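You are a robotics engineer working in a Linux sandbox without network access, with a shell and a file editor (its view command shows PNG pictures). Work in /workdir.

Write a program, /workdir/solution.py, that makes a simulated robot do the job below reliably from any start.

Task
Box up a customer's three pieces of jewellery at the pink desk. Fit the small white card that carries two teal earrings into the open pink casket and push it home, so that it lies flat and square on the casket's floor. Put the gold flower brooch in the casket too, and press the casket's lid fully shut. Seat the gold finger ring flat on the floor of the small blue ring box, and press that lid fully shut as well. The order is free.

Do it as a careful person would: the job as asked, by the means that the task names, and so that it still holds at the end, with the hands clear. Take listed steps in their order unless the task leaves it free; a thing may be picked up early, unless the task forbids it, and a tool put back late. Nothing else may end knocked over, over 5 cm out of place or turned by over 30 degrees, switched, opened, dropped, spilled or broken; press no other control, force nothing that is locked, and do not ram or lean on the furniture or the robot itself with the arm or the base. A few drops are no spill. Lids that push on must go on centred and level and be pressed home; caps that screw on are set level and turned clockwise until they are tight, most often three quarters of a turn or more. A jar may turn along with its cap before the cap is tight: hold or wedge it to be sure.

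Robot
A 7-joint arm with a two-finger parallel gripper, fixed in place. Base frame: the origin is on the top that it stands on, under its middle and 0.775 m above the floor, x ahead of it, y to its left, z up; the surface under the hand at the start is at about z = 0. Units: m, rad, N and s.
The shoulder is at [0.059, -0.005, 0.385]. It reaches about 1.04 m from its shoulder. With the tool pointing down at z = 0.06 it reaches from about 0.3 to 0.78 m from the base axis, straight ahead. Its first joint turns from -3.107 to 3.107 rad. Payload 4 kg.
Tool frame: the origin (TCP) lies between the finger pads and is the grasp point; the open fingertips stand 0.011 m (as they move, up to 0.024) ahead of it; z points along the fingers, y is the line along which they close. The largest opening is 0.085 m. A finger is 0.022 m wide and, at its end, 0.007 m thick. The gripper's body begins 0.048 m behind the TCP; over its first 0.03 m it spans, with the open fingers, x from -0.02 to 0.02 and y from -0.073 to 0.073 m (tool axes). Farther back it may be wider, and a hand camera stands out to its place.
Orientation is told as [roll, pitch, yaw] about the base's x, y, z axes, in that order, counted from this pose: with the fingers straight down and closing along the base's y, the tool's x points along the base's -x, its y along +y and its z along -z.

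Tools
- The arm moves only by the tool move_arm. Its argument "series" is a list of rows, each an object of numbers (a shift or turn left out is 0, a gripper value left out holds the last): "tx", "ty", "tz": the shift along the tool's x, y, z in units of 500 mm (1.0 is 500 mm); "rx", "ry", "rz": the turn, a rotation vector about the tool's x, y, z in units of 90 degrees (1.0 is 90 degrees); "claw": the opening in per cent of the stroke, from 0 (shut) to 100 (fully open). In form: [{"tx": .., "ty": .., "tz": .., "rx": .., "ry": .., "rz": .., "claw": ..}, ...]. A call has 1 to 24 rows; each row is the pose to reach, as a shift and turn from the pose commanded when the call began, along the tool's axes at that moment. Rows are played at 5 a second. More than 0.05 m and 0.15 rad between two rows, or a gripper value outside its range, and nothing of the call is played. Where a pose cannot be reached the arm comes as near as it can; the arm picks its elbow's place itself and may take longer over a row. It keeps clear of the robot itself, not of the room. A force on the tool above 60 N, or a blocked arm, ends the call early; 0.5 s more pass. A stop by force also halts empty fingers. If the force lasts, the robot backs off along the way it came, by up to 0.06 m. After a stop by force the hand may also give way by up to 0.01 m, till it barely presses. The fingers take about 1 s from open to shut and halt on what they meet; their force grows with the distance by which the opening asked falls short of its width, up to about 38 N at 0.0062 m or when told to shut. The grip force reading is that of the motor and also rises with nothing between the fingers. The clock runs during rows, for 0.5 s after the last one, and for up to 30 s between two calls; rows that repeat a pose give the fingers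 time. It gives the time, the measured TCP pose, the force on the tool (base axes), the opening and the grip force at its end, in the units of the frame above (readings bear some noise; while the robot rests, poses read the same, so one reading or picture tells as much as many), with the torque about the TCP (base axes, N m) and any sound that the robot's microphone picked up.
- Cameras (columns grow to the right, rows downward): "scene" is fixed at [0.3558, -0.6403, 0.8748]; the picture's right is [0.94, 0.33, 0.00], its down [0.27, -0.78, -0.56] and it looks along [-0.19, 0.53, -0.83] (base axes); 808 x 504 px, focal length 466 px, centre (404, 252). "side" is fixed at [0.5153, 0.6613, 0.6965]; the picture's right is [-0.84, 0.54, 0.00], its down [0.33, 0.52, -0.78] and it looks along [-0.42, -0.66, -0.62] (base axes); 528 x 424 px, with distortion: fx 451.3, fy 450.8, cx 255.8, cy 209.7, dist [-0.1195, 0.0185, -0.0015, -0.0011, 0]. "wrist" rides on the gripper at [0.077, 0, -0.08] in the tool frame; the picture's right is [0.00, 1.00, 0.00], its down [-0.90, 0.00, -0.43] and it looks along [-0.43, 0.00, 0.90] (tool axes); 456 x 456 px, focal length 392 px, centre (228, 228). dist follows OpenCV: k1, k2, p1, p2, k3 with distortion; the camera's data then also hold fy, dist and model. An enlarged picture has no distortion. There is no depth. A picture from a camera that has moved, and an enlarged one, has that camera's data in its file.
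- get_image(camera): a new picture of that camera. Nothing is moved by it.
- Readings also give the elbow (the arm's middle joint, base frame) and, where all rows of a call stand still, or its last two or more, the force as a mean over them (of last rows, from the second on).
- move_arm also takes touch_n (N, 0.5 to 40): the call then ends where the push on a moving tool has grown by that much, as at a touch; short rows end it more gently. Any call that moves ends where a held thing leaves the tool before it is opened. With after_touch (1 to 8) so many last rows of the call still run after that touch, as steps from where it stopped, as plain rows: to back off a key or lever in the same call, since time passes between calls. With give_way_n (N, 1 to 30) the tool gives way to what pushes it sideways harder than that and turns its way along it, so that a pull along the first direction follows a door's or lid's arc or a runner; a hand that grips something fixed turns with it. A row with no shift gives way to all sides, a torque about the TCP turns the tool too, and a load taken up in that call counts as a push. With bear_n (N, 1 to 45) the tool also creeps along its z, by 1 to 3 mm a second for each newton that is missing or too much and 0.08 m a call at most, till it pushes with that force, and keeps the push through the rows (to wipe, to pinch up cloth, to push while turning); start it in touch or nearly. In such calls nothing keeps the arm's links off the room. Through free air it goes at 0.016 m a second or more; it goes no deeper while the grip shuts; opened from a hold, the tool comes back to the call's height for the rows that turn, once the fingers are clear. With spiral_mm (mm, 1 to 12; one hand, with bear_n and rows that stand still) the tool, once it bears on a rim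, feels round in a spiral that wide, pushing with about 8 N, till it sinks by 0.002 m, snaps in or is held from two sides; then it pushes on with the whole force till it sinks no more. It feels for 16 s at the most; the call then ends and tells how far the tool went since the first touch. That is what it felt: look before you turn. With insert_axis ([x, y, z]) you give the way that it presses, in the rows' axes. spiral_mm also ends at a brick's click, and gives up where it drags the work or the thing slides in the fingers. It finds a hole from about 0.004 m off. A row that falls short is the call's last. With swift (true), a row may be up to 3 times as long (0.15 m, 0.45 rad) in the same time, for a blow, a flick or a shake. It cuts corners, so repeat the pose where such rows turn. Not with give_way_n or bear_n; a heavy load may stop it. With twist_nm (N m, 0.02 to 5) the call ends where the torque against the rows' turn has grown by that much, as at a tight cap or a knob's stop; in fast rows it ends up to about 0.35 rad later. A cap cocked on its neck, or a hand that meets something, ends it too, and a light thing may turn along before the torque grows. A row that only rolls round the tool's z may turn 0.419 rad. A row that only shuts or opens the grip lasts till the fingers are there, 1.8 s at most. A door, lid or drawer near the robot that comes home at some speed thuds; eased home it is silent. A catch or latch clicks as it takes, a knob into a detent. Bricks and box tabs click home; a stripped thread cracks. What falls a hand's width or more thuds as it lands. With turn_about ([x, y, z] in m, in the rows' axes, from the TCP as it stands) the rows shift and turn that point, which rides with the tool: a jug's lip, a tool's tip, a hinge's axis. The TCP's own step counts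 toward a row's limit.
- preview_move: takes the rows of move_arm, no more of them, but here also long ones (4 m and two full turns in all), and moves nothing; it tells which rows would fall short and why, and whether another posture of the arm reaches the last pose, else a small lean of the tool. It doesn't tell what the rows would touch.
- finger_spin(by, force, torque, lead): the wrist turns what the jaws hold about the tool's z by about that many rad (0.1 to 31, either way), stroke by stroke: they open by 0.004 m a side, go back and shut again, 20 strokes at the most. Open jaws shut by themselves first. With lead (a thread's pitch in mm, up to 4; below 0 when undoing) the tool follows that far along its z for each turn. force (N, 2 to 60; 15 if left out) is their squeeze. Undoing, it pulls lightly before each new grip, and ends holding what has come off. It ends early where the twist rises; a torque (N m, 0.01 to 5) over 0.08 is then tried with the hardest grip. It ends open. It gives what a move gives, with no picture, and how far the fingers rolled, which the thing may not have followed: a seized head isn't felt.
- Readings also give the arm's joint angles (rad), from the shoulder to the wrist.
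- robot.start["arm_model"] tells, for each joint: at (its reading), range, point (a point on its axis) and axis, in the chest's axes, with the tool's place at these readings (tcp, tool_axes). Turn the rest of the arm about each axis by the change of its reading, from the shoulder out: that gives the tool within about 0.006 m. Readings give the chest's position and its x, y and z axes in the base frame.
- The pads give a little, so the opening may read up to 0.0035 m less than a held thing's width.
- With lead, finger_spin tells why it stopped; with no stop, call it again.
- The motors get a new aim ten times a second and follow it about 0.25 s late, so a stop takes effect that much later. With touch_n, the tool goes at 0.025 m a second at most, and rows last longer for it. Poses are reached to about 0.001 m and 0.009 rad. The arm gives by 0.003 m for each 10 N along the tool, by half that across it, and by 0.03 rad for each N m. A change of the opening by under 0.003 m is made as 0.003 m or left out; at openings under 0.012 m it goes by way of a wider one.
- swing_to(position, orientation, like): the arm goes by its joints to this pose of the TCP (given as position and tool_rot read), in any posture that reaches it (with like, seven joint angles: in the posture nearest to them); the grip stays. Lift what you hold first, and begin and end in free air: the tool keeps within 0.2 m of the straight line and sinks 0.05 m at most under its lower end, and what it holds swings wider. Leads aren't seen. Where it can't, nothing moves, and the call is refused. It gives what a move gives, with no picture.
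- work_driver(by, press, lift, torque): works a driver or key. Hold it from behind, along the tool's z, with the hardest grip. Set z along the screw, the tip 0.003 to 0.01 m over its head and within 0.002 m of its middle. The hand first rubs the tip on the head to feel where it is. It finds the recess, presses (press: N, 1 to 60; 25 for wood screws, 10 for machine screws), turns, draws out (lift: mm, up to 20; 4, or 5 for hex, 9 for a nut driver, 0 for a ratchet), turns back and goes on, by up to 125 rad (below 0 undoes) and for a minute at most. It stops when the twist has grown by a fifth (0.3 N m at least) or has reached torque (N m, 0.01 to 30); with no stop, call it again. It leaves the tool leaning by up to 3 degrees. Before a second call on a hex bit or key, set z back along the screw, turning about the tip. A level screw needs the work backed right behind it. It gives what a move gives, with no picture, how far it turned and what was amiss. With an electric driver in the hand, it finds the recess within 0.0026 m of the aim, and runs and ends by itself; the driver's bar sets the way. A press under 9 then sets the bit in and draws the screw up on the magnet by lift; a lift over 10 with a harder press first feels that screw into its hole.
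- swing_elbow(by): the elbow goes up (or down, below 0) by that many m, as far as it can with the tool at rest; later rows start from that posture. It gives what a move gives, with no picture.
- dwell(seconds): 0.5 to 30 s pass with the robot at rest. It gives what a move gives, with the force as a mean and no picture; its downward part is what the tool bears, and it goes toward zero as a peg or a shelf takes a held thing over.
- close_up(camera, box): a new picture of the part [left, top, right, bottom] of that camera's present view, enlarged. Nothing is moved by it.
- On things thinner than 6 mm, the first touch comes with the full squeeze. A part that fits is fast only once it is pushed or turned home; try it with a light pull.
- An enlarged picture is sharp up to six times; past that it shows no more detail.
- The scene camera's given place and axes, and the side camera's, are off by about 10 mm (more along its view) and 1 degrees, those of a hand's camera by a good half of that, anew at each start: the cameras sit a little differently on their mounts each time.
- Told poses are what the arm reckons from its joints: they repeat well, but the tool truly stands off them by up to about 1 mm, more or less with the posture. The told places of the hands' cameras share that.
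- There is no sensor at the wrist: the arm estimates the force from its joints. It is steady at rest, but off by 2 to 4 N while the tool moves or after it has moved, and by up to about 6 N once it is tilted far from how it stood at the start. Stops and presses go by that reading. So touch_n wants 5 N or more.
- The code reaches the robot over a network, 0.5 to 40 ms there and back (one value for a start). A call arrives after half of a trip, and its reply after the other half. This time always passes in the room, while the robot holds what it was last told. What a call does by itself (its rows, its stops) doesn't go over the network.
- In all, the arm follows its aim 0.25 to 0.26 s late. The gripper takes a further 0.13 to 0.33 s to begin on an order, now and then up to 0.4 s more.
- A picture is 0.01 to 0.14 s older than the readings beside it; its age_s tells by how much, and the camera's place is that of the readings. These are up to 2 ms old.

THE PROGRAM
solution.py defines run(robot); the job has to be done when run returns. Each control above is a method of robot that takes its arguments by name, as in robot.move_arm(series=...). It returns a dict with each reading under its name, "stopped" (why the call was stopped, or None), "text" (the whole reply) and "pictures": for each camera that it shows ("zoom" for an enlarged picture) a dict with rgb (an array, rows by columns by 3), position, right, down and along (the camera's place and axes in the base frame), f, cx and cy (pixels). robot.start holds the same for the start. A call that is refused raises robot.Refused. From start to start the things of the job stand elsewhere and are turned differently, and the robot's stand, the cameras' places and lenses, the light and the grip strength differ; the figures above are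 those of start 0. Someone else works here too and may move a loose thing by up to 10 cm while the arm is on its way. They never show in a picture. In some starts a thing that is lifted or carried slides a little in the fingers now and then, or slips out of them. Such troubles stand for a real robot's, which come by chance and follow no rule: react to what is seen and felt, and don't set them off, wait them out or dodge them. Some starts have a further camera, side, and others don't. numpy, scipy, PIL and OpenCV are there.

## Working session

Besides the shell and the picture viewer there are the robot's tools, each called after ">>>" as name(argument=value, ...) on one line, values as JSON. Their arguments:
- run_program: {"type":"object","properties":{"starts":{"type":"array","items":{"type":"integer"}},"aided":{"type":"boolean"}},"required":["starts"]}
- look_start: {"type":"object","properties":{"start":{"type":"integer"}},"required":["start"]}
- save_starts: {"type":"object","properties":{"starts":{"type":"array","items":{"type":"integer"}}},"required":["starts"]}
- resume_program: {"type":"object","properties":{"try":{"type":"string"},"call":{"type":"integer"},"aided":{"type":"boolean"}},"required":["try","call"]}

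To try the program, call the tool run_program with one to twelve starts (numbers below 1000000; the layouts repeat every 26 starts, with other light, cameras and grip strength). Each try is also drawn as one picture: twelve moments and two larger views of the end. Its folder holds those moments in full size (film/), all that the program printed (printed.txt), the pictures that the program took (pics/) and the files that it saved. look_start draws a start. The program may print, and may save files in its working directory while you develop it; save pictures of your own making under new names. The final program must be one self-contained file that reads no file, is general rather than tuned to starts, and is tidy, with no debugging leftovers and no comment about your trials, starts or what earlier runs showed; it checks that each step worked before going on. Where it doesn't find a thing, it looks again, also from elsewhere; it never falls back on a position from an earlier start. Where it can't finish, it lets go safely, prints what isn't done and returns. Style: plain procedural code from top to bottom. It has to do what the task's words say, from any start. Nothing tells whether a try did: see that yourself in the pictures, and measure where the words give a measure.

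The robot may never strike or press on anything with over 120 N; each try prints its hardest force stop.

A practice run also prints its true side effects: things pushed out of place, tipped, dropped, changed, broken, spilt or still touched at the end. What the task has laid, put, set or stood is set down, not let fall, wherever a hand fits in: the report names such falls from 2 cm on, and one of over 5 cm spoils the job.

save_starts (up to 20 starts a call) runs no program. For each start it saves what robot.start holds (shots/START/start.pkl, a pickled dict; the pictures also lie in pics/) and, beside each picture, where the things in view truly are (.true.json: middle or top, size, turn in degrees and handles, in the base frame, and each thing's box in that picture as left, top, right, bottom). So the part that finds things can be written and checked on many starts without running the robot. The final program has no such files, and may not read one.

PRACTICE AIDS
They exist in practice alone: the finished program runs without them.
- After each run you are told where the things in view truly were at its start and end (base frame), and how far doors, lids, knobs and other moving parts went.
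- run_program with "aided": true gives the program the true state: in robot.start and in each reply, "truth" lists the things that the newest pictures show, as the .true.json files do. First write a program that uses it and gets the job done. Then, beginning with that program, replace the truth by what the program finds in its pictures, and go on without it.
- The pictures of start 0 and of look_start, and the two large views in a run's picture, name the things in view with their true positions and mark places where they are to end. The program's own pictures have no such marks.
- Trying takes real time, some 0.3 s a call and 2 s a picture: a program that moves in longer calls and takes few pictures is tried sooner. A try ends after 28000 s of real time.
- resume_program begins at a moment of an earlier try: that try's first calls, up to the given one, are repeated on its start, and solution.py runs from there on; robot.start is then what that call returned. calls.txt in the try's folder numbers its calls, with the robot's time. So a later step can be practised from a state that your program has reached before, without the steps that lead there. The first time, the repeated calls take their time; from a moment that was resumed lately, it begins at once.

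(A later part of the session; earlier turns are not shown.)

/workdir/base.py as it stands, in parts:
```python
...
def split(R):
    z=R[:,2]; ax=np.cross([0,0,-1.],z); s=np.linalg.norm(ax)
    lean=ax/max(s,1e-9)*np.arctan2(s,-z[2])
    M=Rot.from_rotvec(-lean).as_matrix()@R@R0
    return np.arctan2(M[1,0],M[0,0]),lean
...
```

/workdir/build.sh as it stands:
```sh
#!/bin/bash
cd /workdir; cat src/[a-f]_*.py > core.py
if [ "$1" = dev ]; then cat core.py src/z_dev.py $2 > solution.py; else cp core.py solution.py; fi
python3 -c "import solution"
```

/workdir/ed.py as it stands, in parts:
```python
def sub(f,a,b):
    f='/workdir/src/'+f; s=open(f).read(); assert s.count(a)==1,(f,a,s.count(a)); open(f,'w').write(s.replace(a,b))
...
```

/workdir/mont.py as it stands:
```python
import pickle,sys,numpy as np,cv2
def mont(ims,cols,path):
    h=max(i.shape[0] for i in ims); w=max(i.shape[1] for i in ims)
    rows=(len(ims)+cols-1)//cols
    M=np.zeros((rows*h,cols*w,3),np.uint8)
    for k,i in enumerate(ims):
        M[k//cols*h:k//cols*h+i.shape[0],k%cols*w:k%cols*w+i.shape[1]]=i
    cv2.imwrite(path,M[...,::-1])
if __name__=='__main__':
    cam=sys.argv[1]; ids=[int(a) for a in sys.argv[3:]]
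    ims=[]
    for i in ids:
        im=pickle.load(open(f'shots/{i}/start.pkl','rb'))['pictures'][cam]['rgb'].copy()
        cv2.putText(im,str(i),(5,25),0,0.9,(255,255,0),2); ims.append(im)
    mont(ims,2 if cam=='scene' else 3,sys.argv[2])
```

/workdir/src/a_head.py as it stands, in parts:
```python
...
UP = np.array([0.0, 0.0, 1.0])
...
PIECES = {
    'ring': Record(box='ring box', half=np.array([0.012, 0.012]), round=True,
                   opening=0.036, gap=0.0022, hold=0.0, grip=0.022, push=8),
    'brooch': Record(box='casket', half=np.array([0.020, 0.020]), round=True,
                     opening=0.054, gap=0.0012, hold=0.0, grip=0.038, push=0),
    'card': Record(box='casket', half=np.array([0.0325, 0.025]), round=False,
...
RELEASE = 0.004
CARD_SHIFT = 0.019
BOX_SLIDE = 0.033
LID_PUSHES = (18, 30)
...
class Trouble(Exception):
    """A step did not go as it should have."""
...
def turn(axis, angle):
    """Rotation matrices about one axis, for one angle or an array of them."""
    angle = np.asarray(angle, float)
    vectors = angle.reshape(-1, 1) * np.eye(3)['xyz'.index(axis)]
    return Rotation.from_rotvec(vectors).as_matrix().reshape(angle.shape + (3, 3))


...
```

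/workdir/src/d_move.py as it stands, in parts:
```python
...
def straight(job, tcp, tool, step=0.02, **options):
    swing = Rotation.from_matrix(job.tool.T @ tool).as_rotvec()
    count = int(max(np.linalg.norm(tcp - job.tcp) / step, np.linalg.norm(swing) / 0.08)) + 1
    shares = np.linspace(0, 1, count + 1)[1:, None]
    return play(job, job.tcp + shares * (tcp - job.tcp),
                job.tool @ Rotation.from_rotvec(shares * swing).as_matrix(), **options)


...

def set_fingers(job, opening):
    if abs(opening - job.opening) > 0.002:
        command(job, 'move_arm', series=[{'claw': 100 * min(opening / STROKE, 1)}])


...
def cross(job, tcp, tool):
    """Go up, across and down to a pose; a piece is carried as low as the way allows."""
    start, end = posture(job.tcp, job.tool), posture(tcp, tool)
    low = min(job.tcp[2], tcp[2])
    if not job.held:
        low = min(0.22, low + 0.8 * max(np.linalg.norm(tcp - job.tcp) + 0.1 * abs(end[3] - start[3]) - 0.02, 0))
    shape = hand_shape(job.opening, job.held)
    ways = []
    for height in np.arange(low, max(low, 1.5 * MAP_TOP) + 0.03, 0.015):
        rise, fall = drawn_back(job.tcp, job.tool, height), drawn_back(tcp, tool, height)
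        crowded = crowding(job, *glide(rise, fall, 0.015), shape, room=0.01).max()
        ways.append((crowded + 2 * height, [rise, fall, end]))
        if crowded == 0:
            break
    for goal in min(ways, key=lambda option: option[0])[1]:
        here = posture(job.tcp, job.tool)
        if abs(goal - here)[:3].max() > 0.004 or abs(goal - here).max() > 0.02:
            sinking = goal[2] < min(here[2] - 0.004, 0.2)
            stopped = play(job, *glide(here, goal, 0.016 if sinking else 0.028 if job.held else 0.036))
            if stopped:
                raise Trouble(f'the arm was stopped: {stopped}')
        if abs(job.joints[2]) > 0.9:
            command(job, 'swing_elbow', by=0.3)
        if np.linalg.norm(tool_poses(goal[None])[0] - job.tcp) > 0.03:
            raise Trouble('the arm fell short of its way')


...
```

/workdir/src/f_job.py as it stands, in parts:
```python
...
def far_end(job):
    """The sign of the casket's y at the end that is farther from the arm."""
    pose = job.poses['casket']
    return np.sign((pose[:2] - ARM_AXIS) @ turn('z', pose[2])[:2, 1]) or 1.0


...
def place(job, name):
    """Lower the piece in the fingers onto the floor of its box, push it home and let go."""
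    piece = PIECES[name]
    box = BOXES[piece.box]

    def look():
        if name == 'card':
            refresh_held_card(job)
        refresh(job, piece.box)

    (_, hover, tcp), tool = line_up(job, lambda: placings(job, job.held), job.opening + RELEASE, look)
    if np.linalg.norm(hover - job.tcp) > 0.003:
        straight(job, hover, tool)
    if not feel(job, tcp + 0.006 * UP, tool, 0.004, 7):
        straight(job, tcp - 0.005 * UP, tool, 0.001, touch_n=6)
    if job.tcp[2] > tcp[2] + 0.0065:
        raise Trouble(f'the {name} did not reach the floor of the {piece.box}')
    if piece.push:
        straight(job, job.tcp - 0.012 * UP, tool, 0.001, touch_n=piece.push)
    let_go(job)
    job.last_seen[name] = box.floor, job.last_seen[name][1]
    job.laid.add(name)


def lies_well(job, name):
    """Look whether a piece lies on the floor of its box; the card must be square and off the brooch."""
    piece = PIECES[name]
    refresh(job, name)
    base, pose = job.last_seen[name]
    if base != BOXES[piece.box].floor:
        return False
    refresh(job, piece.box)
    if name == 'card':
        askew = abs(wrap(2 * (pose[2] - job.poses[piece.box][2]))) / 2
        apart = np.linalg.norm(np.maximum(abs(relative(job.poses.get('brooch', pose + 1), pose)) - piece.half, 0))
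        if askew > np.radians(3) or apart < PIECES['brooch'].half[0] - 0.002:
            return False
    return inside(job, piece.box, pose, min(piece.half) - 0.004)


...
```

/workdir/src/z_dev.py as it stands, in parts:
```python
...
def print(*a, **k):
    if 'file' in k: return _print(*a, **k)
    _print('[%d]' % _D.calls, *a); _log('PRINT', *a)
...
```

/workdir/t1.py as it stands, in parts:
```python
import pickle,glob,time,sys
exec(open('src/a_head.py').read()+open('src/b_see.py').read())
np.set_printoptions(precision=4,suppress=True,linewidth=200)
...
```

```bash
cd /workdir && cat src/e_find.py src/z_dev.py; cat ed.py lg.sh sv.py
```

```text
# ----------------------------------------------------------------------------------- finding

def wide_view(job):
    picture = job.robot.get_image(camera='wrist')['pictures']['wrist']
    return correct(make_view(picture, hand_blocks(job)), job.fix)


def keep_view(job):
    """Take a whole picture, keep it for searching and add it to the map."""
    job.views.append(wide_view(job))
    carve(job, job.views[-1])


def close_view(job, points):
    """An enlarged picture of the part of the wrist camera's view that holds these points."""
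    first = job.views[0]
    lens = Record(eye=job.tcp + job.tool @ LENS, axes=job.tool @ LENS_AXES, focal=first.focal, centre=first.centre)
    pixels = project(correct(lens, job.fix), points)
    limit = min(first.rgb.shape[:2])
    size = int(np.clip(np.ptp(pixels, axis=0).max(), limit / 5, limit))
    left, top = np.clip((pixels.min(0) + pixels.max(0) - size) / 2, 0, limit - size).astype(int).tolist()
    picture = job.robot.close_up(camera='wrist', box=[left, top, left + size, top + size])['pictures']['zoom']
    return correct(make_view(picture, hand_blocks(job)), job.fix)


def survey(job):
    """Look over the desk, ring by ring round the arm, for as far as the desk goes."""
    start = posture(job.tcp, job.tool)
    start[2] = max(start[2], 0.33)
    straight(job, *(values[0] for values in tool_poses(start[None])))
    set_fingers(job, 0.07)
    spots = [(np.array([radius, azimuth, height, 0, np.sin(pitch), 0]),
              ARM_AXIS + seen * np.array([np.cos(azimuth), np.sin(azimuth)]))
             for radius, height, pitch, seen in ((0.25, 0.31, 0.26, 0.28), (0.33, 0.34, 0.44, 0.50))
             for azimuth in MAX_AZIMUTH - 0.02 - np.radians(np.arange(0, 260, 32))]
    near = list(range(len(spots) // 2))
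    while near:
        index = min(near, key=lambda k: abs(spots[k][0] - posture(job.tcp, job.tool))[[0, 1, 0]].sum())
        travel(job, *(values[0] for values in tool_poses(spots.pop(index)[0][None])))
        job.views.append(wide_view(job))
        job.tint = np.median([desk_tint(view) for view in job.views], 0)
        carve(job, job.views[-1])
        near = [k for k, (_, seen) in enumerate(spots) if bare_share(job, seen, 0.06) > 0.15]
    job.fix = calibrate(job.views, job.opening)
    for view in job.views:
        correct(view, job.fix)
    recarve(job)
    update_heights(job)


def look_at(job, target, distance, aim):
    """Bring the camera as nearly over a point as it can be, with the point aim off the tool's axis."""
    heading, pitch, roll = lattice(np.radians(np.arange(0, 360, 15)), aim + np.radians([-30, -20, -10, 0, 10, 20]),
                                   np.radians([-25, -12, 0, 12, 25])).T
    tools = attitude(heading, pitch, roll)
    rays = tools @ [-np.sin(aim), 0, np.cos(aim)]
    eyes = target - distance * rays
    blocked = hidden(target + 0.03 * UP, eyes, solids(job)[:len(STAND)])
    costs = 8 * (1 + rays[:, 2]) + 0.5 * roll ** 2 + 3 * blocked
    for eye in job.looked_from:
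        costs += ramp(np.linalg.norm(eyes - eye, axis=1), 0.1, 0.0)
    tcps = eyes - tools @ LENS
    index = choose(job, tools, tcps[:, None], costs, hand_shape(job.opening, job.held))[1]
    if index is None:
        return False
    travel(job, tcps[index], tools[index])
    job.looked_from.append(eyes[index])
    keep_view(job)
    return True


def extent(name, pose, base, slack):
    """Points that bound a thing and the slack round it."""
    if name in PIECES:
        return circle(max(PIECES[name].half) * 1.3 + slack, base, 8) + [*pose[:2], 0]
    box = BOXES[name]
    reach = max(box.half) + slack
    return np.vstack([circle(1.3 * reach, 0, 8), circle(reach, box.rim + 2 * box.half[0], 8)]) + [*pose[:2], 0]


def confirm(job, name, pose, base, slack=0.02):
    """Look closely for a thing near a pose from where the camera is, and note where it lies."""
    view = close_view(job, extent(name, pose, base, slack))
    cell = 0.0004 if name in PIECES and PIECES[name].round else 0.001
    score, pose = scan(view, name, pose, slack, base, cell)[0]
    if name in PIECES and floor_under(job, pose) != base:
        base = floor_under(job, pose)
        score, pose = scan(view, name, pose, slack / 2, base, cell)[0]
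    if score < 0.65:
        return False
    if name == 'card':
        pose = fit_edges(view, name, pose, view.blocks + solids(job), base)[0]
    elif name in BOXES:
        pose = fit_edges(view, name, pose, view.blocks + box_solids(name, pose, LID_OPEN))[0]
    job.poses[name] = pose
    job.last_seen[name] = base, pose
    update_heights(job)
    return True


def sightings(job, name):
    """Where the kept views may show a thing, on the desk or in an open box: (score, base, pose)."""
    found = []
    for view in job.views:
        if name not in view.peaks:
            ahead = view.axes[:, 2] / min(view.axes[2, 2], -0.5)
            peaks = scan(view, name, view.eye - ahead * view.eye[2], 0.7 * view.eye[2])
            view.peaks[name] = [(score, 0.0, pose) for score, pose in peaks]
            for box in open_boxes(job) if name in PIECES else []:
                score, pose = scan(view, name, job.poses[box], max(BOXES[box].half), BOXES[box].floor)[0]
                if inside(job, box, pose):
                    view.peaks[name].append((score + 0.2, BOXES[box].floor, pose))
        found += view.peaks[name]
    radius = 1.3 * max((BOXES.get(name) or PIECES[name]).half) + 0.015
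    return [(score * (1 if base else ramp(bare_share(job, pose, radius), 0.0, 0.4)), base, pose)
            for score, base, pose in found if job.desk[cells_of(pose)]]


def find(job, name):
    """Find a thing: try where it was last, then its likeliest sightings, then look from elsewhere."""
    job.poses.pop(name, None)
    job.veiled.discard(name)
    job.looked_from = []
    last = job.last_seen.get(name)
    origin = last[1][:2] if last else job.tcp[:2]
    places = [place for place in lattice(*[np.arange(-0.72, 0.73, 0.12)] * 2)
              if np.linalg.norm(place - ARM_AXIS) < 0.52 and bare_share(job, place, 0.05) > 0.3]
    places.sort(key=lambda place: np.linalg.norm(place - origin))
    places = [job.poses[box][:2] for box in open_boxes(job) if not last] + places
    rejected = []
    for _ in range(30):
        leads = [(2.0, *last)] if last and not rejected else sightings(job, name)
        leads = [lead for lead in leads if lead[0] > 0.35 and sum(
            np.linalg.norm(lead[2][:2] - spot) < 0.015 for spot in rejected) < (2 if lead[0] > 0.7 else 1)]
        if leads:
            _, base, pose = max(leads, key=lambda lead: lead[0])
            distance, aim = (0.36, 0.16) if job.held else (0.33, 0.26)
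            if look_at(job, np.r_[pose[:2], base], distance, aim) and confirm(job, name, pose, base):
                return
            rejected.append(pose[:2])
        elif places:
            look_at(job, np.r_[places.pop(0), 0], 0.36, 0.3)
        else:
            break
    raise Trouble(f'the {name} was not found')


def follow_box(job, name):
    """Settle a box's pose on its edges as the camera sees them now; tells whether they were there."""
    pose = job.poses[name]
    view = close_view(job, placed(outline(name)[0] * [1.3, 1.3, 1], pose))
    fitted, crisp = fit_edges(view, name, pose, view.blocks + solids(job))
    if crisp < 0.5 or np.linalg.norm(fitted[:2] - pose[:2]) > 0.006:
        return False
    job.poses[name] = fitted
    job.last_seen[name] = 0.0, fitted
    return True


def refresh(job, name):
    """Measure a thing again from where the camera is; if it can't be seen there, find it.

    A thing that then turns out not to have moved is only veiled from here, and keeps its pose.
    """
    base, pose = job.last_seen[name]
    seen = confirm(job, name, pose, base) if name in PIECES else follow_box(job, name)
    if not seen and name not in job.veiled:
        keep_view(job)
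        find(job, name)
        if np.linalg.norm(job.poses[name][:2] - pose[:2]) < 0.005:
            job.veiled.add(name)


def refresh_held_card(job):
    """Measure how the card sits in the fingers."""
    base, pose = held_pose(job)
    view = wide_view(job)
    fitted, crisp = fit_edges(view, 'card', pose, view.blocks[:-1], base, (0.003, 0.003, 0.08))
    if crisp > 0.75:
        job.held.offset[:2] += (fitted - pose)[:2] @ turn('z', pose[2] - job.held.turned)[:2, :2]
        job.held.turned += fitted[2] - pose[2]




# ======================= dev logging =======================
import pickle, time as _time
np.set_printoptions(precision=4, suppress=True, linewidth=200)
_D = Record(n=0, truth={}, t=0, calls=0, job=None, t0=_time.time(), log=open('log.txt', 'w'))
_N = {'ring': 'finger ring', 'brooch': 'flower brooch', 'card': 'drop earring card', 'casket': 'pink trinket casket', 'ring box': 'blue ring box'}
def _log(*a):
    print('%3d %5.1f' % (_D.calls, _D.t), *a, file=_D.log, flush=True)
_print = print
def print(*a, **k):
    if 'file' in k: return _print(*a, **k)
    _print('[%d]' % _D.calls, *a); _log('PRINT', *a)
def _true(name):
    t = _D.truth.get(_N[name])
    if t: 
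        c = t.get('centre', t.get('top')); return np.array([c[0], c[1], np.radians(t['yaw'] + 90)]), c[2], t.get('tilt')
def _err(name, pose):
    t = _true(name)
    return '' if t is None or pose is None else 'err %s z%.3f' % (np.r_[(pose - t[0])[:2] * 1000, np.degrees(wrap(pose[2] - t[0][2]))].round(1), t[1])
class _Robot:
    def __init__(self, r): self.r = r; self.start = r.start; self.Refused = r.Refused
    def __getattr__(self, k):
        def f(**kw):
            rep = getattr(self.r, k)(**kw); _D.calls += 1; _D.t = rep.get('time', _D.t)
            for t in rep.get('truth') or []: _D.truth[t['name']] = t
            if k in ('get_image', 'close_up'):
                j = _D.job; pic = dict(list(rep['pictures'].values())[0])
                pickle.dump(dict(pic=pic, kind=k, truth=rep.get('truth'), **{a: getattr(j, a, None) for a in ('fix', 'tcp', 'tool', 'opening', 'poses', 'lids', 'last_seen', 'tint')}, held=j.held and vars(j.held), blocks=hand_blocks(j)), open('v%03d.pkl' % _D.calls, 'wb'))
            else:
                _log('   ', k[:4], len(kw.get('series', [])), {a: b for a, b in kw.items() if a != 'series'} or '', np.array(rep['position']), 'w', rep['gripper_width'], 'F', np.array(rep['ft_force']).round(1), 'q', np.array(rep['joint angles']).round(2), (rep['stopped'] or '')[:70], rep.get('sound', ''))
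            return rep
        return f
def _wrap(name, after):
    f = globals()[name]
    def g(*a, **k):
        r = f(*a, **k); after(r, *a, **k); return r
    g.__name__ = name; globals()[name] = g
def _enter(name):
    f = globals()[name]
    def g(job, *a, **k):
        _D.job = job; _log('>>', name, *[x for x in a if isinstance(x, str)]); return f(job, *a, **k)
    g.__name__ = name; globals()[name] = g
def _scan(r, view, name, centre, reach, base=0.0, cell=0.002):
    if cell < 0.002: _log('  scan', name, 'score %.2f' % r[0][0], r[0][1], _err(name, r[0][1]))
_wrap('scan', _scan)
_wrap('fit_edges', lambda r, view, name, pose, *a, **k: _log('  edges', name, 'crisp %.2f' % r[1], 'moved', np.r_[(r[0] - pose)[:2] * 1000, np.degrees(r[0][2] - pose[2])].round(1), _err(name, r[0])))
_wrap('calibrate', lambda r, *a: _log('  fix', r))
def _choose(r, job, tools, routes, costs, shape, without=None):
    import sys
    if sys._getframe(2).f_code.co_name == 'pick': return
    if r[1] is None: return _log('  choose none')
    T = tools[r[1]]; q = posture(routes[r[1], -1], T)
    _log('  choose %.2f own %.2f' % (r[0], costs[r[1]]), 'crowd', crowding(job, routes[r[1]], T[None], shape, without=without).round(2), 'head %.0f pitch %.0f roll %.0f' % tuple(np.degrees([np.arctan2(T[1, 1], T[0, 1]) + np.pi / 2, np.arctan2(T[2, 0], -T[2, 2]), np.arcsin(-T[2, 1])])), 'r %.3f az %.0f tw %.0f' % (q[0], np.degrees(q[1]), np.degrees(q[3])))
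_wrap('choose', _choose)
for _n in ('survey', 'find', 'pick', 'place', 'lies_well', 'nudge_brooch', 'shove', 'unwind', 'shut', 'back_off', 'put_back', 'withdraw'): _enter(_n)
_run = run
def run(robot):
    for t in robot.start.get('truth') or []: _D.truth[t['name']] = t
    try: _run(_Robot(robot))
    finally:
        j = _D.job
        pickle.dump({a: getattr(j, a, None) for a in ('carved', 'desk', 'heights', 'poses', 'last_seen', 'fix', 'tint')}, open('map.pkl', 'wb'))
        _log('real %.0fs' % (_time.time() - _D.t0))
def sub(f,a,b):
    f='/workdir/src/'+f; s=open(f).read(); assert s.count(a)==1,(f,a,s.count(a)); open(f,'w').write(s.replace(a,b))
def func(f,name,new):
    import re
    f='/workdir/src/'+f; s=open(f).read()
    m=re.search(r'^def %s\(.*?(?=^def |^# ---|\Z)'%name,s,re.S|re.M); assert m,name
    open(f,'w').write(s[:m.start()]+(new.strip('\n')+'\n\n\n' if new else '')+s[m.end():])
#!/bin/bash
# lg.sh run_start from to [all]
f=/workdir/runs/$1/log.txt
awk -v a=$2 -v b=$3 '$1>=a && $1<=b' $f | sed -e 's/ q \[[^]]*\]//' -e 's/stopped in row \([0-9]*\): the force on the tool changed.*/TOUCH\1/' -e "s/{'touch_n': \([0-9]*\)}/t\1/" -e 's/  */ /g' | if [ -z "$4" ]; then grep -v ' move \| dwel '; else cat; fi | cut -c1-200
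import sys,pickle,numpy as np,cv2,glob
from mont import mont
# sv.py cols size run:call ...
cols,size=int(sys.argv[1]),int(sys.argv[2]); ims=[]
for a in sys.argv[3:]:
    r,cs=a.split(':'); d=sorted(glob.glob('runs/'+r+'*'))[0]
    for c in cs.split(','):
        im=cv2.resize(np.asarray(pickle.load(open(d+'/v%03d.pkl'%int(c),'rb'))['pic']['rgb']),(size,size),interpolation=cv2.INTER_AREA)
        cv2.putText(im,r+':'+c,(4,16),0,0.5,(255,255,0),1); ims.append(im)
mont(ims,cols,'v/a.png')
```

```bash
cd /workdir && ls runs runs/010_start1 | head -60 && cat runs/010_start1/printed.txt | head -40; grep -n "fall\|fell\|drop" -r runs/01*/*.txt | grep -v "drop earring" | head -20
```

```text
runs:
003_start0
004_start0
005_start0
006_start1
006_start5
007_start5
008_start10
009_start10
010_start1
010_start14
010_start19
010_start2
010_start23
010_start5
011_start1
011_start2
011_start25
011_start5

runs/010_start1:
calls.txt
film
film.png
log.txt
map.pkl
pics
printed.txt
solution.py
v004.pkl
v006.pkl
v008.pkl
v010.pkl
v013.pkl
v015.pkl
v017.pkl
v019.pkl
v021.pkl
v022.pkl
v024.pkl
v025.pkl
v027.pkl
v028.pkl
v030.pkl
v031.pkl
v034.pkl
v035.pkl
v039.pkl
v051.pkl
v052.pkl
v055.pkl
v056.pkl
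v058.pkl
v059.pkl
v062.pkl
v072.pkl
v080.pkl
v081.pkl
v085.pkl
v086.pkl
[45] pack: the fingers closed to 0 mm, which is not the ring
[75] pack: the ring slipped out of the fingers
[98] pack: the fingers met something over the ring
[107] pack: the fingers met something over the ring
[124] pack: the fingers met something over the ring
[149] pack: the brooch did not reach the floor of the casket
[152] pack: the arm could not reach its pose
[167] pack: a move was refused: row 1 steps farther than a row can; nothing moved
[170] pack: a move was refused: row 1 steps farther than a row can; nothing moved
[199] pack: the card slipped out of the fingers
[241] Not done: the ring is not packed; the ring box is not shut.
```

```bash
cd /workdir && ./lg.sh 010_start1 60 100 a | cut -c1-170; cat runs/010_start2/printed.txt; sed -n 70,80p runs/010_start1/calls.txt | cut -c1-150
```

```text
 60 73.3 move 3 [-0.0317 -0.2984 0.1989] w 0.036 F [ 0.4 -2.1 1.2] 
 61 75.2 move 7 [-0.0488 -0.3076 0.0916] w 0.036 F [ 0.2 -1.3 0.4] 
 62 75.2 scan ring score 2.00 [-0.0578 -0.3146 0. ] err [ 1.2 0.4 100. ] z0.003
 63 75.9 move 1 [-0.0491 -0.3096 0.0932] w 0.036 F [ 2. -0.8 0.9] 
 64 79.0 move 13 t8 [-0.0568 -0.314 0.0317] w 0.036 F [0.8 0. 1.9] 
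 65 82.2 move 12 t6 [-0.0569 -0.3145 0.0246] w 0.036 F [-0.1 -0.6 1.4] TOUCH12
 66 82.9 move 1 [-0.0585 -0.3148 0.0278] w 0.036 F [ 0.2 0.6 -0.5] 
 67 84.2 move 1 [-0.0585 -0.3149 0.0278] w 0.0211 F [ 0.2 0.6 -0.4] 
 68 86.1 move 7 [-0.0483 -0.3082 0.0919] w 0.0211 F [ 0.9 -1. -0.8] 
 68 86.1 >> place ring
 68 86.1 choose 1.23 own 0.60 crowd [0. 0.1] head -90 pitch 10 roll -0 r 0.378 az -76 tw -13
 69 87.3 move 3 [-0.041 -0.3046 0.1372] w 0.0211 F [-0.1 -2. -0.8] 
 70 91.8 move 20 [ 0.1496 -0.4159 0.1368] w 0.0211 F [-0.6 0.6 0.3] 
 71 92.9 move 3 [ 0.1489 -0.4211 0.1047] w 0.0211 F [ 1.2 -0.4 0.1] 
 72 92.9 edges ring box crisp 0.84 moved [1. 2.6 0.1] err [0.2 1.1 0.2] z0.012
 73 93.6 move 1 [ 0.1507 -0.4185 0.1043] w 0.0211 F [ 0.2 -1.9 -0.1] 
 74 95.3 move 15 t7 [ 0.1504 -0.4191 0.0802] w 0.0 F [ 0.5 -1.2 1. ] stopped in row 7: the held thing left the tool; the commanded pose is 
 75 96.4 dwel 0 {'seconds': 0.6} [ 0.1502 -0.4189 0.0803] w 0.0 F [ 0.4 -1.3 1. ] 
 75 96.4 PRINT pack: the ring slipped out of the fingers
 75 96.4 >> back_off
 76 97.9 move 5 t15 [ 0.1501 -0.4186 0.1 ] w 0.0 F [ 1.2 -0.5 0.3] 
 77 100.4 move 5 t15 [ 0.1508 -0.4106 0.15 ] w 0.0 F [ 1. 0.2 -1.2] 
 77 100.4 >> find ring
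 77 100.4 choose 0.03 own 0.00 crowd [0.] head -60 pitch 15 roll -0 r 0.303 az -86 tw 26
 78 101.3 move 2 [ 0.151 -0.398 0.2195] w 0.0 F [ 0.1 -1.2 -1. ] 
 79 102.8 move 5 [ 0.1229 -0.3714 0.2329] w 0.0 F [ 1.5 -1.2 -0.9] 
 81 102.8 scan ring score 1.71 [ 0.1421 -0.4149 0. ] err [-0.9 0.1 68. ] z0.015
 81 102.8 >> pick ring
 81 102.8 choose 12.06 own 3.02 crowd [0.08 1.5 ] head 230 pitch 30 roll -0 r 0.346 az -58 tw -72
 82 106.8 move 13 [ 0.2168 -0.3276 0.2207] w 0.0 F [-0.2 0.1 0.1] 
 83 109.3 move 10 [ 0.165 -0.386 0.0849] w 0.0 F [-1. 0.8 0.7] 
 84 110.6 move 1 [ 0.1652 -0.386 0.0849] w 0.036 F [-1.1 0.9 0.7] 
 85 110.6 scan ring score 0.45 [ 0.1437 -0.4133 0. ] err [ 0.7 1.7 68. ] z0.015
 86 110.6 >> find ring
 86 110.6 choose 0.01 own 0.00 crowd [0.] head 225 pitch 15 roll -0 r 0.366 az -61 tw -74
 87 112.2 move 5 [ 0.2169 -0.3249 0.2235] w 0.036 F [-0.5 -0.7 0.2] 
 88 113.3 move 3 [ 0.18 -0.377 0.2328] w 0.036 F [ 0.6 -0.9 -1. ] 
 90 113.3 scan ring score 1.73 [ 0.1441 -0.4137 0. ] err [ 1.1 1.3 68. ] z0.015
 90 113.3 choose 9.58 own 2.94 crowd [0. 1.02] head 270 pitch 25 roll -0 r 0.293 az -73 tw -17
 91 115.9 move 7 [ 0.1594 -0.3561 0.2202] w 0.036 F [-0.6 -0.8 -0.2] 
 92 118.3 move 9 [ 0.1434 -0.3843 0.0871] w 0.036 F [-0.2 0.7 -0.7] 
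 93 118.3 scan ring score 1.51 [ 0.1425 -0.4157 0. ] err [-0.5 -0.7 68. ] z0.015
 94 119.0 move 1 [ 0.143 -0.3858 0.0884] w 0.036 F [0.3 0.8 0.1] 
 95 122.3 move 13 t8 [ 0.1417 -0.4064 0.0377] w 0.036 F [0.6 0.1 1.5] TOUCH13
 96 124.0 move 6 t8 [ 0.1441 -0.4103 0.037 ] w 0.0364 F [1.4 2.4 6.7] 
 97 125.0 move 1 t8 [ 0.1441 -0.4104 0.0372] w 0.036 F [-0.2 0.4 0.4] TOUCH1
 98 126.6 move 5 t8 [ 0.1439 -0.4101 0.0372] w 0.036 F [-0.7 0.3 0.8] TOUCH5
 98 126.6 PRINT pack: the fingers met something over the ring
 98 126.6 >> back_off
 99 128.1 move 5 t15 [ 0.1442 -0.4101 0.0572] w 0.036 F [ 0.5 -0.6 -0.4] 
100 130.6 move 6 t15 [ 0.1447 -0.389 0.1031] w 0.036 F [-1. 0.1 -1.8] 
100 130.6 >> pick ring
100 130.6 choose 12.25 own 3.13 crowd [0. 1.33] head 270 pitch 5 roll -0 r 0.398 az -78 tw -12
[60] pack: the ring slipped out of the fingers
[102] pack: the ring slipped out of the fingers
[133] pack: the ring slipped out of the fingers
[154] pack: the fingers met something over the ring
[168] pack: the fingers met something over the ring
[219] pack: the fingers closed to 0 mm, which is not the card
[253] pack: the card does not lie well in the casket
[294] Not done: the ring is not packed; the ring box is not shut.
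70 91.8 s move_arm
71 92.9 s move_arm
72 92.9 s close_up
73 93.6 s move_arm
74 95.3 s move_arm
75 96.4 s dwell
76 97.9 s move_arm
77 100.4 s move_arm
78 101.3 s move_arm
79 102.8 s move_arm
80 102.8 s get_image
```

```bash
cd /workdir && cat > solution.py <<'EOF'
def run(robot):
    robot.dwell(seconds=1)
EOF
```

```text
(no output)
```

>>> resume_program(try="010_start1", call=77)

```text
start 1: the program ran to its end; ended at 102 s after 1 calls; force stops 0; side effects: none; picture: runs/012_start1/film.png
truly, at the start (base frame, m): drop earring card middle [-0.051, -0.179, 0.005], turned 20.0 degrees; pink trinket casket top [0.13, -0.27, 0.024], turned -90.0 degrees; flower brooch middle [0.285, -0.185, 0.005], turned -177.0 degrees; pink trinket casket lid middle [0.193, -0.27, 0.078], turned to 100.0 degrees (shut 0.0, open 100.0); finger ring middle [0.023, -0.313, 0.003], turned 166.0 degrees; blue ring box top [0.15, -0.42, 0.012], turned 180.0 degrees; blue ring box lid middle [0.15, -0.46, 0.043], turned to 100.0 degrees (shut 0.0, open 100.0); church picture tile middle [0.033, -0.576, 0.14], turned -178.0 degrees; owl picture tile middle [0.143, -0.576, 0.14], turned 177.0 degrees; lace box lid middle [0.132, -0.564, 0.082], turned -178.0 degrees; lace-covered box middle [0.132, -0.564, 0.041], turned -178.0 degrees; ring box middle [0.15, -0.42, 0.01], turned 180.0 degrees; pink desk middle drawer middle [-0.002, -0.37, -0.105], slid to 0.0 (shut 0.0, open 0.22); trinket casket middle [0.13, -0.27, 0.02], turned -90.0 degrees; cash register item key middle [0.047, -0.784, 0.142], slid to -0.0 (shut 0.0, open 0.003)
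truly, at the end (base frame, m): drop earring card middle [-0.051, -0.179, 0.005], turned 20.0 degrees; pink trinket casket top [0.13, -0.27, 0.024], turned -90.0 degrees; flower brooch middle [0.285, -0.185, 0.005], turned -177.0 degrees; pink trinket casket lid middle [0.193, -0.27, 0.078], turned to 100.0 degrees (shut 0.0, open 100.0); finger ring middle [0.143, -0.415, 0.015], turned -158.0 degrees; blue ring box top [0.15, -0.42, 0.012], turned 180.0 degrees; blue ring box lid middle [0.15, -0.46, 0.043], turned to 100.0 degrees (shut 0.0, open 100.0); ring box middle [0.15, -0.42, 0.01], turned 180.0 degrees; owl picture tile middle [0.143, -0.576, 0.14], turned 177.0 degrees; lace box lid middle [0.132, -0.564, 0.082], turned -178.0 degrees; hand gel cap middle [0.324, -0.48, 0.097], turned 180.0 degrees; card terminal middle [0.28, -0.345, 0.021], turned -172.0 degrees; rose picture tile middle [0.253, -0.576, 0.14], turned -172.0 degrees; lace-covered box middle [0.132, -0.564, 0.041], turned -178.0 degrees; trinket casket middle [0.13, -0.27, 0.02], turned -90.0 degrees; card terminal ok key middle [0.253, -0.297, 0.02], slid to -0.0 (shut 0.0, open 0.003)
truly, parts that move: pink trinket casket lid turns from 0 (shut) to 100 (open) degrees: 100 at the start, 100 to 100 on the way, 100 at the end; blue ring box lid turns from 0 (shut) to 100 (open) degrees: 100 at the start, 100 to 100 on the way, 100 at the end; pink desk middle drawer slides from 0 (shut) to 220 (open) mm: 0 at the start, 0 to 0 on the way, 0 at the end; cash register item key slides from 0 (shut) to 3 (open) mm: -0 at the start, -0 to -0 on the way, -0 at the end; card terminal ok key slides from 0 (shut) to 3 (open) mm: -0 at the start, -0 to -0 on the way, -0 at the end; cash register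 clear key slides from 0 (shut) to 3 (open) mm: -0 at the start, -0 to -0 on the way, -0 at the end; pink desk upper left drawer slides from 0 (shut) to 220 (open) mm: 0 at the start, 0 to 0 on the way, 0 at the end
```

```bash
cd /workdir && python3 - <<'EOF'
from ed import *
sub('a_head.py', "CARD_SHIFT = 0.019\n", "CARD_SHIFT, CARD_HOME = 0.019, 0.0115\n")
sub('f_job.py', """    if piece.push:
        straight(job, job.tcp - 0.012 * UP""", """    if name == 'card':
        inward = turn('z', job.poses['casket'][2])[:, 1] * far_end(job) * (CARD_HOME - CARD_SHIFT)
        straight(job, job.tcp + 0.002 * UP, tool)
        straight(job, job.tcp + inward, tool, 0.002)
    if piece.push:
        straight(job, job.tcp - 0.012 * UP""")
sub('f_job.py', "apart < PIECES['brooch'].half[0] - 0.002", "apart < PIECES['brooch'].half[0] - 0.008")
sub('d_move.py', "if abs(job.joints[2]) > 0.9:", "if abs(np.sin(job.joints[1]) * np.sin(job.joints[2])) > 0.4:")
sub('f_job.py', """        set_fingers(job, opening)
        raise Trouble(f'the fingers closed""", """        set_fingers(job, opening)
        del job.poses[name]
        raise Trouble(f'the fingers closed""")
EOF
./build.sh dev; grep -h "swing_el\|swin " runs/011*/log.txt | head; grep -c . runs/011_start5/log.txt; python3 - <<'EOF'
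import re,glob,numpy as np
for f in sorted(glob.glob('/workdir/runs/01[01]*/log.txt')):
    q=[np.array(m.split(),float) for m in re.findall(r' q \[([^\]]*)\]',open(f).read())]
    q=np.array(q); s=abs(np.sin(q[:,1])*np.sin(q[:,2]))
    print(f, s.max().round(2), (s>0.4).sum(), (abs(q[:,2])>0.9).sum(), len(q), abs(q[:,4]).max())
EOF
```

```text
 21  20.6     swin 0 {'by': 0.3} [0.3897 0.0104 0.3097] w 0.0704 F [ 0.3 -1.4  0.6] q [-0.96  0.07 -1.01  2.21  0.1   0.64 -0.09]  
 22  21.4     swin 0 {'by': 0.3} [0.3897 0.0104 0.3098] w 0.0704 F [ 0.1 -1.3  0.6] q [-0.96  0.07 -1.01  2.21  0.1   0.64 -0.09]  
 24  22.3     swin 0 {'by': 0.3} [0.3897 0.0104 0.3098] w 0.0704 F [ 0.1 -1.4  0.5] q [-0.96  0.07 -1.01  2.21  0.1   0.64 -0.09]  
 26  24.8     swin 0 {'by': 0.3} [0.3331 0.1835 0.3096] w 0.0704 F [ 1.2 -0.5  0.5] q [-0.55  0.1  -1.2   2.21  0.18  0.64 -0.17]  
 28  26.3     swin 0 {'by': 0.3} [0.3331 0.1835 0.3094] w 0.0704 F [ 1.8 -1.1  1.6] q [-0.59  0.1  -1.23  2.22  0.18  0.63 -0.16]  
 30  29.9     swin 0 {'by': 0.3} [0.3331 0.1834 0.3094] w 0.0704 F [ 1.8 -1.1  1.6] q [-0.59  0.1  -1.23  2.22  0.18  0.63 -0.16]  
 35  42.3     swin 0 {'by': 0.3} [ 0.0774 -0.2687  0.233 ] w 0.0704 F [ 1.4 -0.7 -0.5] q [-2.13  0.27 -0.39  2.3  -0.26  0.65  1.96]  
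148 217.2     swin 0 {'by': 0.3} [ 0.1045 -0.29    0.2196] w 0.034 F [ 1.7 -1.8 -0.3] q [-2.24  0.41 -0.81  2.26 -2.92 -0.58  1.29]  
160 239.5     swin 0 {'by': 0.3} [ 0.1231 -0.2704  0.2196] w 0.0 F [ 1.  -0.4 -0.4] q [-1.77  0.3  -0.51  2.29 -2.89 -0.6   1.33]  
 18  19.9     swin 0 {'by': 0.3} [0.3335 0.1838 0.311 ] w 0.0703 F [ 1.3 -0.6  0.7] q [-0.32  0.05 -0.93  2.21  0.07  0.64 -0.06]  
218
/workdir/runs/010_start1/log.txt 1.0 79 64 181 2.97
/workdir/runs/010_start14/log.txt 0.69 26 26 148 1.75
/workdir/runs/010_start19/log.txt 0.49 6 3 131 1.16
/workdir/runs/010_start2/log.txt 0.95 82 38 210 2.27
/workdir/runs/010_start23/log.txt 0.66 11 6 119 2.0
/workdir/runs/010_start5/log.txt 0.78 56 51 350 1.95
/workdir/runs/011_start1/log.txt 0.56 2 12 123 3.04
/workdir/runs/011_start2/log.txt 0.61 19 12 123 1.76
/workdir/runs/011_start25/log.txt 0.3 0 0 131 1.22
/workdir/runs/011_start5/log.txt 0.38 0 6 141 1.99
```

```bash
cd /workdir && python3 - <<'EOF'
from ed import *
sub('d_move.py', "if abs(np.sin(job.joints[1]) * np.sin(job.joints[2])) > 0.4:", "if abs(job.joints[2]) > 0.8 and abs(job.joints[1]) > 0.3:")
EOF
./build.sh dev
```

```text
(no output)
```

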